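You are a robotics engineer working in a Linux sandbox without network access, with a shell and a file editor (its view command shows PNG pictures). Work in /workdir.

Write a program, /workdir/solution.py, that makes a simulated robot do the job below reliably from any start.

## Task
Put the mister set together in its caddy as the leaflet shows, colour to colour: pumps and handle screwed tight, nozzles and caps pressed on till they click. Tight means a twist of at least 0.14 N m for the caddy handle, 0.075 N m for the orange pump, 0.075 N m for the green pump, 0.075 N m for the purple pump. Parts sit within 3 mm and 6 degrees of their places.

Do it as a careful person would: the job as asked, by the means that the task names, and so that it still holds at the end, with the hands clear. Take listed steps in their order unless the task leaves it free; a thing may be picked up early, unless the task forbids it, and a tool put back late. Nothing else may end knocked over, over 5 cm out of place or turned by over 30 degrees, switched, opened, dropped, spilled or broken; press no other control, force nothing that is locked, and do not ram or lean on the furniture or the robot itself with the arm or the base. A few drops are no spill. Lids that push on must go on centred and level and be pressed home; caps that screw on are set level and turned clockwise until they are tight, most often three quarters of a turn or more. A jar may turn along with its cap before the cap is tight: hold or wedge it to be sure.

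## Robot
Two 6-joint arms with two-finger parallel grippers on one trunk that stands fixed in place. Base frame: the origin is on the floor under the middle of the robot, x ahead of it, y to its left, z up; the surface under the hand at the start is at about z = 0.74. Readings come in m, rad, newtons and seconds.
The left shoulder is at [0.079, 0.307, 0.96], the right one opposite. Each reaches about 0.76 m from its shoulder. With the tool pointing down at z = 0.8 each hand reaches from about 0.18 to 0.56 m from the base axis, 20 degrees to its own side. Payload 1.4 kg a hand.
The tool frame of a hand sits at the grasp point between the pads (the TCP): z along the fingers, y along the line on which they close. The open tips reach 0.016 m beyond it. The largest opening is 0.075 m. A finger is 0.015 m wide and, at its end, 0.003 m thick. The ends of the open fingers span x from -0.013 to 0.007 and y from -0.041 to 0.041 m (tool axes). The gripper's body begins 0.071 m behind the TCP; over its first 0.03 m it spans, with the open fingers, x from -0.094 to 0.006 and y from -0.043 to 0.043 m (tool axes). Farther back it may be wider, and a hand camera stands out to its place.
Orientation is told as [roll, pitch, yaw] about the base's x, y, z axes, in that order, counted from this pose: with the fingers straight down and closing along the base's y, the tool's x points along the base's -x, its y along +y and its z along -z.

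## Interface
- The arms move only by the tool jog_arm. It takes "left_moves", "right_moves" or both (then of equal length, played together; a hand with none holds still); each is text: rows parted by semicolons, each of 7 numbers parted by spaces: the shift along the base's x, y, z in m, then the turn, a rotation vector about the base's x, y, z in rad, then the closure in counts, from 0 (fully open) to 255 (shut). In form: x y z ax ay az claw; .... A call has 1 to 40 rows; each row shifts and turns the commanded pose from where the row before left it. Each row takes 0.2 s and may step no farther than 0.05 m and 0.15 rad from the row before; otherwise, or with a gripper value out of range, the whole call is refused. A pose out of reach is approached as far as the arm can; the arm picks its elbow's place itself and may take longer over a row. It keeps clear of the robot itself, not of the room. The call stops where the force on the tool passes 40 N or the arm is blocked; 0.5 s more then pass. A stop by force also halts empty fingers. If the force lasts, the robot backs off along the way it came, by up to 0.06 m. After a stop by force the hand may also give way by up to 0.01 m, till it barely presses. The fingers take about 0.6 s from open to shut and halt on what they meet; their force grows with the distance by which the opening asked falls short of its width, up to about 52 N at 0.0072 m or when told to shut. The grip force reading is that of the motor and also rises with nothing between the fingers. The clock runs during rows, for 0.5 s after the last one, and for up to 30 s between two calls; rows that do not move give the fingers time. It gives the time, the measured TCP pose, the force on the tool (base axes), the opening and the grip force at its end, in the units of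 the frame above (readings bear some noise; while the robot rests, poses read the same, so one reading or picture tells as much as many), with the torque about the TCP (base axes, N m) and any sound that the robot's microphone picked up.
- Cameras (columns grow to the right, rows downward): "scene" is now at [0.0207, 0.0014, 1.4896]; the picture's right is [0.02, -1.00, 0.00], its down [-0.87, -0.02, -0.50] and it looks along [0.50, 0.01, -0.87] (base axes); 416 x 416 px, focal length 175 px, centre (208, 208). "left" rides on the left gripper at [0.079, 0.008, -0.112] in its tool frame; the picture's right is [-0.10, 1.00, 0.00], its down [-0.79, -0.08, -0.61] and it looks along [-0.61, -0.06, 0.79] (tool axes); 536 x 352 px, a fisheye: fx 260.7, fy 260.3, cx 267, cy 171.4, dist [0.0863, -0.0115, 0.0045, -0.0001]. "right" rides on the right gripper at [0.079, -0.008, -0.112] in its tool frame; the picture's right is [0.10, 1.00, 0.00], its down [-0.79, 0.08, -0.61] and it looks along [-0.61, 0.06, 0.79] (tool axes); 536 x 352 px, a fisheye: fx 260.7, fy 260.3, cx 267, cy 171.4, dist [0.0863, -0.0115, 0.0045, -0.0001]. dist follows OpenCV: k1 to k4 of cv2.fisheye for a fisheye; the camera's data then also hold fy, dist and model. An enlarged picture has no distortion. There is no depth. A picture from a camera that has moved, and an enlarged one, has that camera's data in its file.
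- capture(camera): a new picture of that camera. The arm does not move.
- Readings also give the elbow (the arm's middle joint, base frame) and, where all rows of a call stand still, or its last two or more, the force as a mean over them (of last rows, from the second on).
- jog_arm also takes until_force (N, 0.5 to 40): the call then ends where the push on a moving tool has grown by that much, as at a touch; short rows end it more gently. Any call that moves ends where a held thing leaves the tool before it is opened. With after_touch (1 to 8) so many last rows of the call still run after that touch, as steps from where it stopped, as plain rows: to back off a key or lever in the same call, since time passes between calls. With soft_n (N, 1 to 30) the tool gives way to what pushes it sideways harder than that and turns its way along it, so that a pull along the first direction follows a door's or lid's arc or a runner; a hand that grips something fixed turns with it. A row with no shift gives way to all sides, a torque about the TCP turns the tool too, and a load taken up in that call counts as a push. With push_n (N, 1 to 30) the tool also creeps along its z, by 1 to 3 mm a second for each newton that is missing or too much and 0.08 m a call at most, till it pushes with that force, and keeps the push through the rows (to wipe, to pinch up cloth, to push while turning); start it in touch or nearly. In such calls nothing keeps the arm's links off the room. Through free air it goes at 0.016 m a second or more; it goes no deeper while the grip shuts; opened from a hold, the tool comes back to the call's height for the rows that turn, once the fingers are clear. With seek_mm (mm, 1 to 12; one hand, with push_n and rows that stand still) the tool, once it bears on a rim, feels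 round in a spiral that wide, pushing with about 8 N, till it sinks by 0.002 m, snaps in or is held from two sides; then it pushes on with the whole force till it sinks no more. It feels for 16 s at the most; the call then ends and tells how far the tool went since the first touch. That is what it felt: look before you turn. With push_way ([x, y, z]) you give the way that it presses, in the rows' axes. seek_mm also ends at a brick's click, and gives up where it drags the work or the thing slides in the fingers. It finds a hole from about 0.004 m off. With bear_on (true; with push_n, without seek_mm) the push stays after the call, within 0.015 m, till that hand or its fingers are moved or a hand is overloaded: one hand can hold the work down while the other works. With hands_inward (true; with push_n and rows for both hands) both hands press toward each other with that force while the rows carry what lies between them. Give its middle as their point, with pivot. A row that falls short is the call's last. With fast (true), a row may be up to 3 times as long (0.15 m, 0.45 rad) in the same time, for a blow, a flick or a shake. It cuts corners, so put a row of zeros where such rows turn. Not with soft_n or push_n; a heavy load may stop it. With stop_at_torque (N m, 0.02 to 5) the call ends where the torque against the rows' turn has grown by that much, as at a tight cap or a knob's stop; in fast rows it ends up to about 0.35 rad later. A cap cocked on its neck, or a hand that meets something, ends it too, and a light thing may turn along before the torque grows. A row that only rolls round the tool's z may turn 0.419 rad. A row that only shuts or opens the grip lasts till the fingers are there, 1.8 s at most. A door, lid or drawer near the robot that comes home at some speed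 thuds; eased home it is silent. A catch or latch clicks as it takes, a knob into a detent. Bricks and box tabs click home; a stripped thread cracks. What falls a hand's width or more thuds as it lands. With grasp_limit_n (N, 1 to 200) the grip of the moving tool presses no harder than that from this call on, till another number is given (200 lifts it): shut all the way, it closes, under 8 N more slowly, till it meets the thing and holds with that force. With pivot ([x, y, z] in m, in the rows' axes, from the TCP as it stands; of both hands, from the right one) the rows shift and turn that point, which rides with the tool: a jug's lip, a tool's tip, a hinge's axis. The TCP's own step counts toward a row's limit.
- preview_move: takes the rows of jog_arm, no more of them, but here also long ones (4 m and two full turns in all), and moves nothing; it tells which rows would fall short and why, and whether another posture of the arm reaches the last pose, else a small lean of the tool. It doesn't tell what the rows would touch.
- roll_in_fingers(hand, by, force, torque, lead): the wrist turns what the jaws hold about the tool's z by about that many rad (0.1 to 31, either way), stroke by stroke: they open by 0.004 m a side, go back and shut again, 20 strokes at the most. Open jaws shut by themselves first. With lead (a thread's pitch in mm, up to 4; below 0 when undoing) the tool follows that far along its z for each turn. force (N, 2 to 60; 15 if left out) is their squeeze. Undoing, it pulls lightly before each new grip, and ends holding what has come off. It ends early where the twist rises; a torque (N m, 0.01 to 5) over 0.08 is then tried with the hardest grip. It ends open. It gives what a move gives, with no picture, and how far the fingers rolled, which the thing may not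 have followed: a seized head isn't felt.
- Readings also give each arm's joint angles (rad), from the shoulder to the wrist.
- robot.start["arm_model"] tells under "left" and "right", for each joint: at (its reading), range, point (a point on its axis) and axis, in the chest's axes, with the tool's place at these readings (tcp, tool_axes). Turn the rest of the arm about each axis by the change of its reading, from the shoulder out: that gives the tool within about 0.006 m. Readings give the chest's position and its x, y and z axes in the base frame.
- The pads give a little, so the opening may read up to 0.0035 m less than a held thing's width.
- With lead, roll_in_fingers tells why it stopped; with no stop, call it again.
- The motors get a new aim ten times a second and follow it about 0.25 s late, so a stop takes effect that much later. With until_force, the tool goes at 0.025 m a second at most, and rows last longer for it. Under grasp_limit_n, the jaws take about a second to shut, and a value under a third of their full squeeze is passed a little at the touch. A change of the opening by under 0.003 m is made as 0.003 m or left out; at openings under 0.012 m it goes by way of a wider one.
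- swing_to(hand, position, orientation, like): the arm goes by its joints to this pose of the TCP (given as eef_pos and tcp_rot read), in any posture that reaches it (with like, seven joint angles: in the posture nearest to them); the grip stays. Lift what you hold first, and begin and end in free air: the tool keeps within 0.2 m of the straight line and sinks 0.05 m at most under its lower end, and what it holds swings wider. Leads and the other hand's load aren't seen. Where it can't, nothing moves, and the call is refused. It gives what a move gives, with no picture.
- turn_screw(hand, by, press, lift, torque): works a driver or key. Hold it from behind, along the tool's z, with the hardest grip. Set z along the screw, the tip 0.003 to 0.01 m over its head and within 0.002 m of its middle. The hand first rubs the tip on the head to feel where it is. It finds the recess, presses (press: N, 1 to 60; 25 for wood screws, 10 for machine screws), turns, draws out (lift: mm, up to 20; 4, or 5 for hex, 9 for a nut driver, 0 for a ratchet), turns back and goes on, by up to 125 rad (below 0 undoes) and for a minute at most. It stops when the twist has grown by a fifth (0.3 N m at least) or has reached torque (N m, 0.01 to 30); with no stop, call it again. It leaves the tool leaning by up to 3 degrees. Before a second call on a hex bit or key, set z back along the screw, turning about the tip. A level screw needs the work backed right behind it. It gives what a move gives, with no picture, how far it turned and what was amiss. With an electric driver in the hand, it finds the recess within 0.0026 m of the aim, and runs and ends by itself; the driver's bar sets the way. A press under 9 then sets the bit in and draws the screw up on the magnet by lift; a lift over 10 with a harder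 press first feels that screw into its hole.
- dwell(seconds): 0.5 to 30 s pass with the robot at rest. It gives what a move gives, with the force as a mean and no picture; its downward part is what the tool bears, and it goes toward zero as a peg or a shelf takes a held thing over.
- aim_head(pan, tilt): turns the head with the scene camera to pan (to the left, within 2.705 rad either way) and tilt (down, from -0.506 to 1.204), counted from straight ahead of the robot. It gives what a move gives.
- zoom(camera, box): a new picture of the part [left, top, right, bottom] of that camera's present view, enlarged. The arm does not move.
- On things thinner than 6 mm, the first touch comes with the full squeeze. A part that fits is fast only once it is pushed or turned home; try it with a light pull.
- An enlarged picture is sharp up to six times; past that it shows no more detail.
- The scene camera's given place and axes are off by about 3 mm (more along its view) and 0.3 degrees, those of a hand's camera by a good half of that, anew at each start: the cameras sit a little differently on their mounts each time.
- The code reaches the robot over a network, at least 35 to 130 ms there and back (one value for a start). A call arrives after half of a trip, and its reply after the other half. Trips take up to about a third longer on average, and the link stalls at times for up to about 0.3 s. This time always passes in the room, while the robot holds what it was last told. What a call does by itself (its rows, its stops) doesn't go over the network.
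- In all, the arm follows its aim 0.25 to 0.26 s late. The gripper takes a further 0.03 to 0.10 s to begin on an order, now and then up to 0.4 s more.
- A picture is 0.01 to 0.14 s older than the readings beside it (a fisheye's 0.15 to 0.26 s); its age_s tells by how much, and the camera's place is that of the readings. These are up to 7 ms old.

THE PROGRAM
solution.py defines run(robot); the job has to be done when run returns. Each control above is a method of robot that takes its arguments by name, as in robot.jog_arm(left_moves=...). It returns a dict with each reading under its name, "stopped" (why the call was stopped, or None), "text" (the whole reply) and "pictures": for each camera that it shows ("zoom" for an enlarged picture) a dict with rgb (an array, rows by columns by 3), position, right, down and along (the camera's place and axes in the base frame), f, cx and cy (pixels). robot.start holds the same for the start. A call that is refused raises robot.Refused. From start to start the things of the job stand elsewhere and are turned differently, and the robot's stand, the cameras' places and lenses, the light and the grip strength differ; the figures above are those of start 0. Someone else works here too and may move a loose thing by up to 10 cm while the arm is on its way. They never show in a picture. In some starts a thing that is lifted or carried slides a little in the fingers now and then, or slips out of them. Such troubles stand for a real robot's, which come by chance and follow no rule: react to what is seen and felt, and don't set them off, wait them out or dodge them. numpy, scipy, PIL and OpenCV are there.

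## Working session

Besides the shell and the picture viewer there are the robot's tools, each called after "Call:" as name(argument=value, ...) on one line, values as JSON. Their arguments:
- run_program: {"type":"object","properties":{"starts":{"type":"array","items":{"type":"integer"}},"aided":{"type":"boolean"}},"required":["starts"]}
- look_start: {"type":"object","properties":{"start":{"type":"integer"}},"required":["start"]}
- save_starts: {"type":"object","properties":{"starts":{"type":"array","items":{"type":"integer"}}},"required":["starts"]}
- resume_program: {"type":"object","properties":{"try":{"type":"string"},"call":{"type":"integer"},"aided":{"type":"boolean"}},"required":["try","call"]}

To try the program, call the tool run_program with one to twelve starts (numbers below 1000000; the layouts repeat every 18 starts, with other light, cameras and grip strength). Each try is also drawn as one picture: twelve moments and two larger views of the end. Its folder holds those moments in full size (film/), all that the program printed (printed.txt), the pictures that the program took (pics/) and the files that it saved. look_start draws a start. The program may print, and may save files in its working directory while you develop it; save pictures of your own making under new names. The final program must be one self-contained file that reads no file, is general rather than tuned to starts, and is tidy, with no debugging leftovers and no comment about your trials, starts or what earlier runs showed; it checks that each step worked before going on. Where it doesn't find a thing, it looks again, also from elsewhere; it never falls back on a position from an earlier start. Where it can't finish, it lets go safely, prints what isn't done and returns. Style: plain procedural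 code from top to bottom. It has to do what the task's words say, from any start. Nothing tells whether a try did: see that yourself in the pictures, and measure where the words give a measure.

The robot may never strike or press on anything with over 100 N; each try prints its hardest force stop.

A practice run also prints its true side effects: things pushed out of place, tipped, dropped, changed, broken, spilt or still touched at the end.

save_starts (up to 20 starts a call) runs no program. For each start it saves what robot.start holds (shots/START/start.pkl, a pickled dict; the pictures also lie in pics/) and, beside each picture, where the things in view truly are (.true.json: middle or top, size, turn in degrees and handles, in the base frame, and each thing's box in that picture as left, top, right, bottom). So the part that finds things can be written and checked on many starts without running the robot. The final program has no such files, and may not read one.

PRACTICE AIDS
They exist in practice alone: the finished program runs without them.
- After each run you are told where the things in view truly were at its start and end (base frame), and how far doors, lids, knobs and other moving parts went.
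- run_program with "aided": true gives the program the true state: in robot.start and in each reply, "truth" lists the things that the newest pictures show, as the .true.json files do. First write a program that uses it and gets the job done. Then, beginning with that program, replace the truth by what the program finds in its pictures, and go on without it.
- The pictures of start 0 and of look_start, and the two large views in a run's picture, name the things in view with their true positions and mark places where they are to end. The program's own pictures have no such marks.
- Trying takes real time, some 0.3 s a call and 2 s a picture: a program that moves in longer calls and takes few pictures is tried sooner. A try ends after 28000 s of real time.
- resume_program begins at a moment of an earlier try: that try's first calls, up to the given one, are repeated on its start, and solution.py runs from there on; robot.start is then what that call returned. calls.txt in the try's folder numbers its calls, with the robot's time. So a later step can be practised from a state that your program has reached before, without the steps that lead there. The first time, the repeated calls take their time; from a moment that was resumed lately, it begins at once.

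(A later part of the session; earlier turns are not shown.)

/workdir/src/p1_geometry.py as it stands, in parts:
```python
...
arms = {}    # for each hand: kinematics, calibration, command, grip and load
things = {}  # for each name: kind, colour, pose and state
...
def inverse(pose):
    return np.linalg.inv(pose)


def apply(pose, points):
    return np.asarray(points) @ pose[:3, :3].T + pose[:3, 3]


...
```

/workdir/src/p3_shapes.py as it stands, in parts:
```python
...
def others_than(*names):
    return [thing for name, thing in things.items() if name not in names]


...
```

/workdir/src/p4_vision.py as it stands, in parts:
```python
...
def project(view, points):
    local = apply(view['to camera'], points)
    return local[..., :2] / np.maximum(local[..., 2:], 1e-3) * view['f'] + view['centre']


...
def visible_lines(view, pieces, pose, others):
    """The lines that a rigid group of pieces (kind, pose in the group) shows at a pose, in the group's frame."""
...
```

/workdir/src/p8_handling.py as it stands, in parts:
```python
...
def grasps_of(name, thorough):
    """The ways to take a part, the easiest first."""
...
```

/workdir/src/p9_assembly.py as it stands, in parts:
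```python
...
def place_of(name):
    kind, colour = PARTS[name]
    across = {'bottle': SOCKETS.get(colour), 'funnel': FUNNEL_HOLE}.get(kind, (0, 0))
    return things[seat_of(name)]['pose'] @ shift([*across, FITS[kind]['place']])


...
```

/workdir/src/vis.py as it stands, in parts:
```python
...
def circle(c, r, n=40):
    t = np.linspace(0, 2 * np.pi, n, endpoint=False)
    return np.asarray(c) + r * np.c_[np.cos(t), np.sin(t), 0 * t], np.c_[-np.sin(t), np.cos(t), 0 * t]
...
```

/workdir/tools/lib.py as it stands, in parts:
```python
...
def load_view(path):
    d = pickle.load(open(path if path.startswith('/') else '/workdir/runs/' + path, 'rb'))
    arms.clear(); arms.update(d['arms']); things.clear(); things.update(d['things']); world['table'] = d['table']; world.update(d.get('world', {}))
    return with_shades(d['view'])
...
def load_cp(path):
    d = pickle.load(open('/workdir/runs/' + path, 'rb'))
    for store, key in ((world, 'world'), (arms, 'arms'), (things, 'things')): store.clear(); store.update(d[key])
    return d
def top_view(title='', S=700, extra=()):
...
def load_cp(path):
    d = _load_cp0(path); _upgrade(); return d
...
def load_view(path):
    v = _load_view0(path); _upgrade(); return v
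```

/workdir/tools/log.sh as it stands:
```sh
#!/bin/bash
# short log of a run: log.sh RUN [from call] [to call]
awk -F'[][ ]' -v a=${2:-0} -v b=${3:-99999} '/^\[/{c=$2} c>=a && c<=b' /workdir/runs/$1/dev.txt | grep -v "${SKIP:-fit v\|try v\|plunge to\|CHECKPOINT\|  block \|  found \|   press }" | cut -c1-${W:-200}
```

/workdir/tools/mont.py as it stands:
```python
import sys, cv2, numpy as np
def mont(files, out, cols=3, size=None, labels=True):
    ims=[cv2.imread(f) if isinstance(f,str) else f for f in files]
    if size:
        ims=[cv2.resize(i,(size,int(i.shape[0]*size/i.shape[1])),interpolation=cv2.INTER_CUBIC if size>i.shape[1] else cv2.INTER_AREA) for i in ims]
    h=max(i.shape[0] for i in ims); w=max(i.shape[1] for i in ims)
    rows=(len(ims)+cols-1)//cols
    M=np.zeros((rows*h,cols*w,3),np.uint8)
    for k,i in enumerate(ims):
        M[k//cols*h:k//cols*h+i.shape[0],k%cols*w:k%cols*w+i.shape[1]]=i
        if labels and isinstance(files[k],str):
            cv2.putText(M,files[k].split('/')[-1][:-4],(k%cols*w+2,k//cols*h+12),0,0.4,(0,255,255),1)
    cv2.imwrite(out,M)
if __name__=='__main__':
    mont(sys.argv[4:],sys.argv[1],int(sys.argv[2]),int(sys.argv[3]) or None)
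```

View /workdir/tmp/m.png

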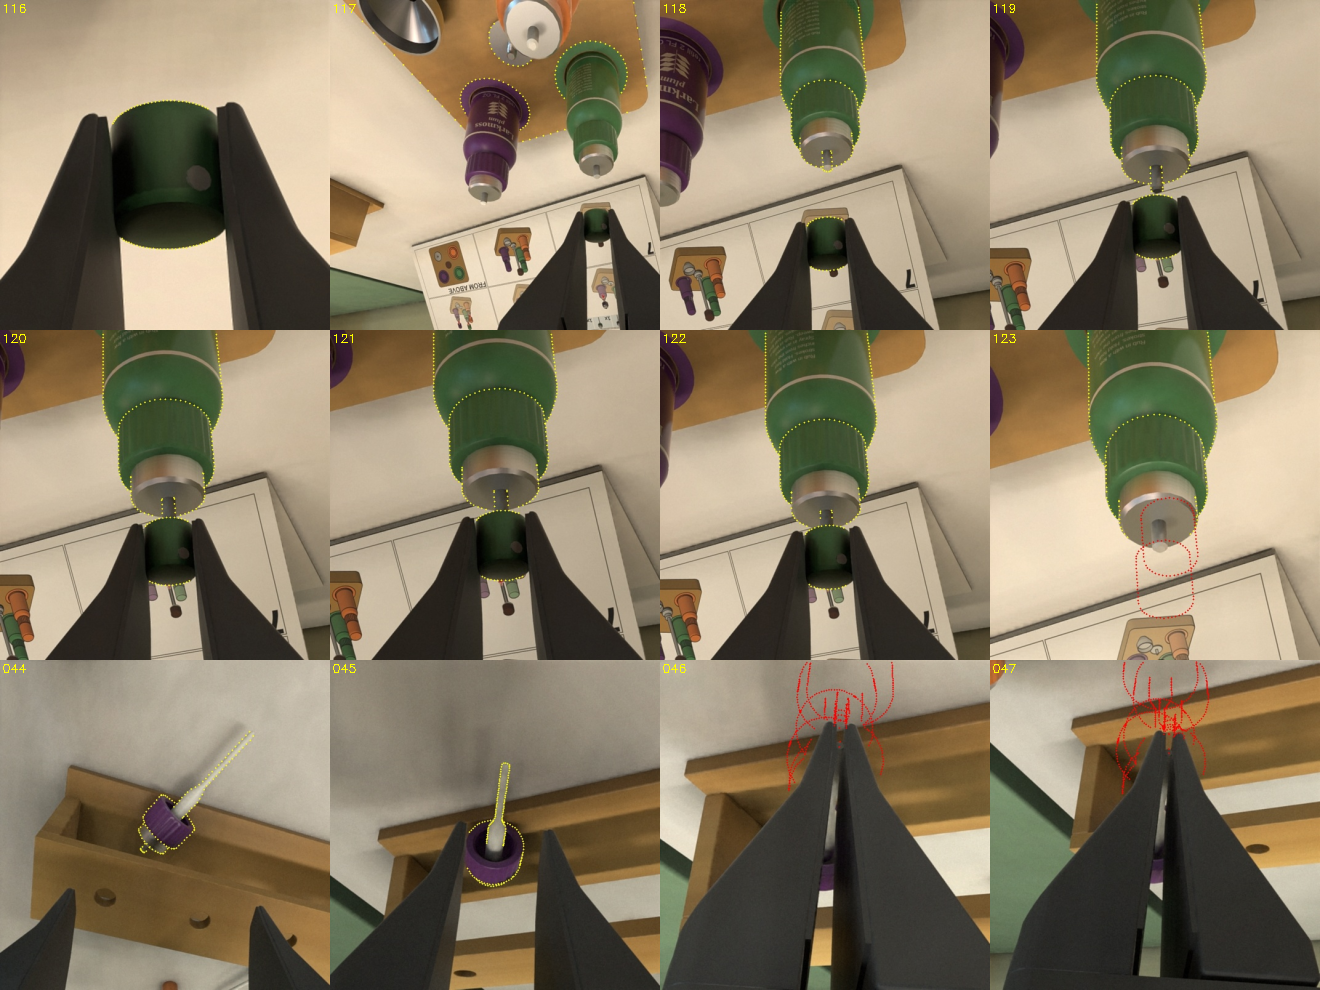

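```bash
cd /workdir && cat > tmp/b4.py <<'EOF'
import sys; sys.path.insert(0,'/workdir/tools')
from lib import *
from mont import mont
ims=[]
for r,n in (('70',120),('70',122),('54',0)):
    if not n: continue
    v=load_view('042_start%s/v/%03d.pkl'%(r,n)); im=v['rgb'][...,::-1].copy()
    for k in ('caddy','green bottle','green pump','green nozzle'):
        t=things[k]; P,T=visible_lines(v,[(t['kind'],np.eye(4))],t['pose'],others_than(k))
        for u in project(v,apply(t['pose'],P)): cv2.circle(im,(int(round(u[0])),int(round(u[1]))),1,(0,255,255),-1)
    ims.append(im); print(v['eye'], arms['left']['q'], apply(inverse(place_of('green nozzle')),things['green nozzle']['pose'][:3,3])*1000)
mont(ims,'/workdir/tmp/m.png',2,620)
EOF
OMP_NUM_THREADS=1 python3 tmp/b4.py; ls runs/042_start70/pics | head -3;  ls runs/042_start70/pics | wc -l; sed -n '733,738p' runs/042_start70/calls.txt; grep -h age_s runs/042_start70/pics/*.json | sed 's/.*age_s": *\([0-9.]*\).*/\1/' | sort | uniq -c | tail -8
```

```text
[0.45 0.21 0.93] [0.22 0.76 1.25 0.63 1.49 0.07] [-0.14 -2.18  7.77]
[0.45 0.21 0.94] [0.22 0.76 1.23 0.66 1.5  0.07] [ 0.18 -0.54 13.84]
000_left.json
000_left.png
000_right.json
494
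733 1330.3 s jog_arm
734 1330.4 s zoom
735 1331.9 s jog_arm
736 1333.3 s jog_arm
737 1333.3 s zoom
738 1334.3 s jog_arm
      3 0.228
      6 0.229
      2 0.23
      1 0.231
      2 0.232
      3 0.233
      4 0.234
      6 0.235
```

View /workdir/tmp/m.png

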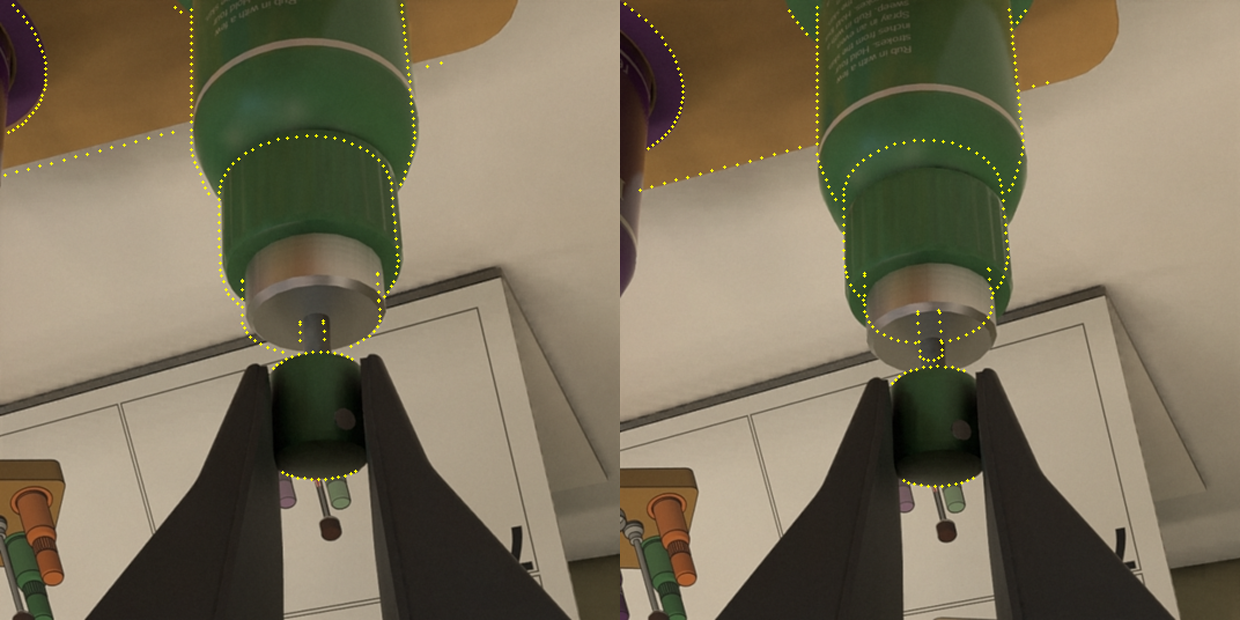

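```bash
cd /workdir
SKIP="fit v\|try v\|plunge to\|CHECKPOINT\|  block \|  found \|   press \|stroke grip\|inspect\|attempt.* 0" W=130 tools/log.sh 042_start59 | head -24; cat > tmp/b5.py <<'EOF'
import sys; sys.path.insert(0,'/workdir/tools')
from lib import *
from mont import mont
ims=[]
load_cp('042_start59/cp_ready.pkl'); ims.append(top_view('59 ready'))
for n in ('orange pump','purple nozzle','green nozzle'):
    print(n,[(g['hand'],round(g['cost']),round(g['span']*1000)) for g in grasps_of(n,True)[:4]])
load_cp('042_start70/cp_end.pkl'); ims.append(top_view('70 end')); print(things['green nozzle']['pose'], things['leaflet']['pose'][:3,3])
mont(ims,'/workdir/tmp/m.png',2,700)
EOF
OMP_NUM_THREADS=1 python3 tmp/b5.py
```

```text
[71 124s] TROUBLE the right camera does not find the caddy ['attempt', 'get_ready', 'get_ready', 'sight_caddy']
[184 306s]   fence orange pump now 300 later 300
[184 306s]   fence purple nozzle now 300 later 300
[184 306s]  plan funnel right lean -40 span 36 open 56 grasp 1.5 total 3.7
[194 321s]  put: cost 2.1 seat [0. 0. 1.]
[208 342s] DONE funnel (array([-8., 54., 10.]), 0, [0.588, -0.123, 0.76], 144.0) cpu 54
[224 348s]  plan orange bottle right lean -50 span 36 open 56 grasp 2.1 total 5.3
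[234 369s]  put: cost 3.1 seat [0. 0. 1.]
[249 394s] DONE orange bottle (array([54.,  8., 31.]), 0, [0.588, -0.123, 0.76], 144.0) cpu 57
[249 394s]  plan green bottle right lean -30 span 36 open 56 grasp 0.8 total 2.2
[259 408s]  put: cost 1.5 seat [-0.  0.  1.]
[273 430s] DONE green bottle (array([  9., -55.,  31.]), 0, [0.588, -0.123, 0.76], 144.0) cpu 59
[273 430s]  plan purple bottle right lean -40 span 36 open 56 grasp 1.4 total 3.5
[283 444s]  put: cost 2.2 seat [-0. -0.  1.]
[291 458s]   attempt purple bottle 1
[296 469s]   attempt purple bottle 2
[304 486s]   attempt purple bottle 3
[308 494s]   attempt purple bottle 4
[314 507s]   attempt purple bottle 5
[327 528s] DONE purple bottle (array([-54.,  -9.,  31.]), 0, [0.588, -0.123, 0.76], 144.0) cpu 61
[347 543s] TROUBLE neither hand can get the orange pump to its place ['attempt', 'put_in', 'put_in', 'pick', 'grasp', 'hover_at', 
[370 563s]  plan green pump right lean -70 span 27 open 47 grasp 0.5 total 6.3
[380 577s]  put: cost 6.0 seat [-0.  0.  1.]
[401 615s]  strokes green pump right lean 50 sweep 108 cost 2.4
orange pump [('right', 23, 3), ('right', 28, 27), ('right', 32, 3)]
purple nozzle []
green nozzle []
[[ 0.01 -0.64  0.77  0.73]
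 [ 0.    0.77  0.64  0.2 ]
 [-1.   -0.    0.01  0.75]
 [ 0.    0.    0.    1.  ]] [ 0.74 -0.04  0.74]
```

View /workdir/tmp/m.png

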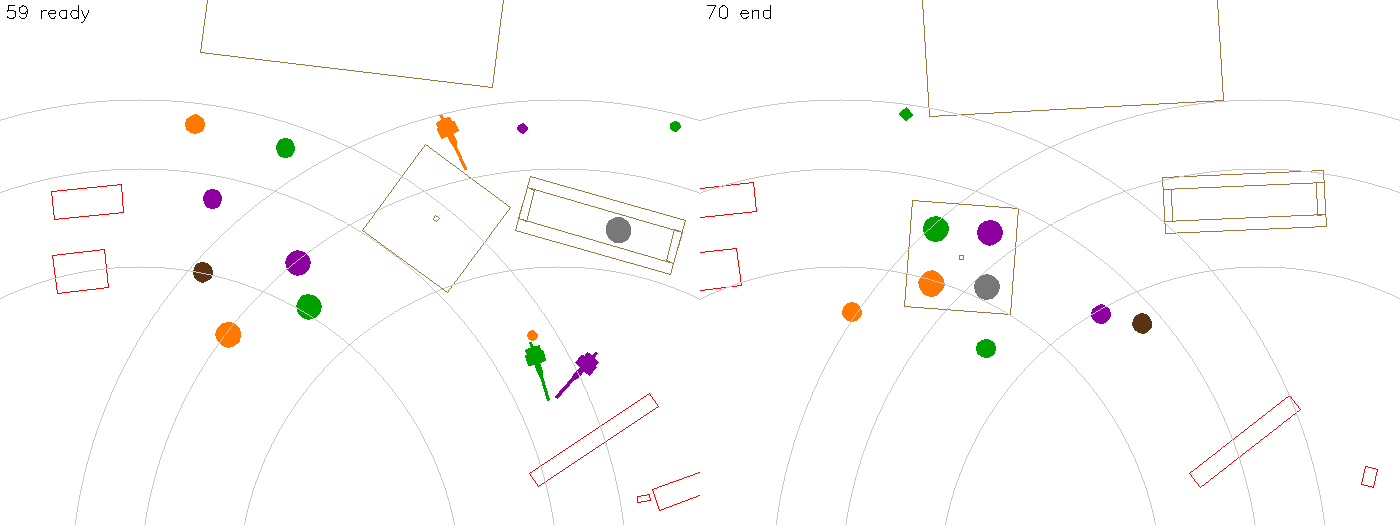

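```bash
cd /workdir && wc -l src/*.py
```

```text
    72 src/dev.py
    65 src/devhook.py
    41 src/kin.py
   236 src/p1_geometry.py
   157 src/p2_motion.py
   142 src/p3_shapes.py
   185 src/p4_vision.py
    86 src/p5_calibration.py
   151 src/p6_planning.py
   397 src/p7_survey.py
   333 src/p8_handling.py
   511 src/p9_assembly.py
    33 src/vis.py
  2409 total
```

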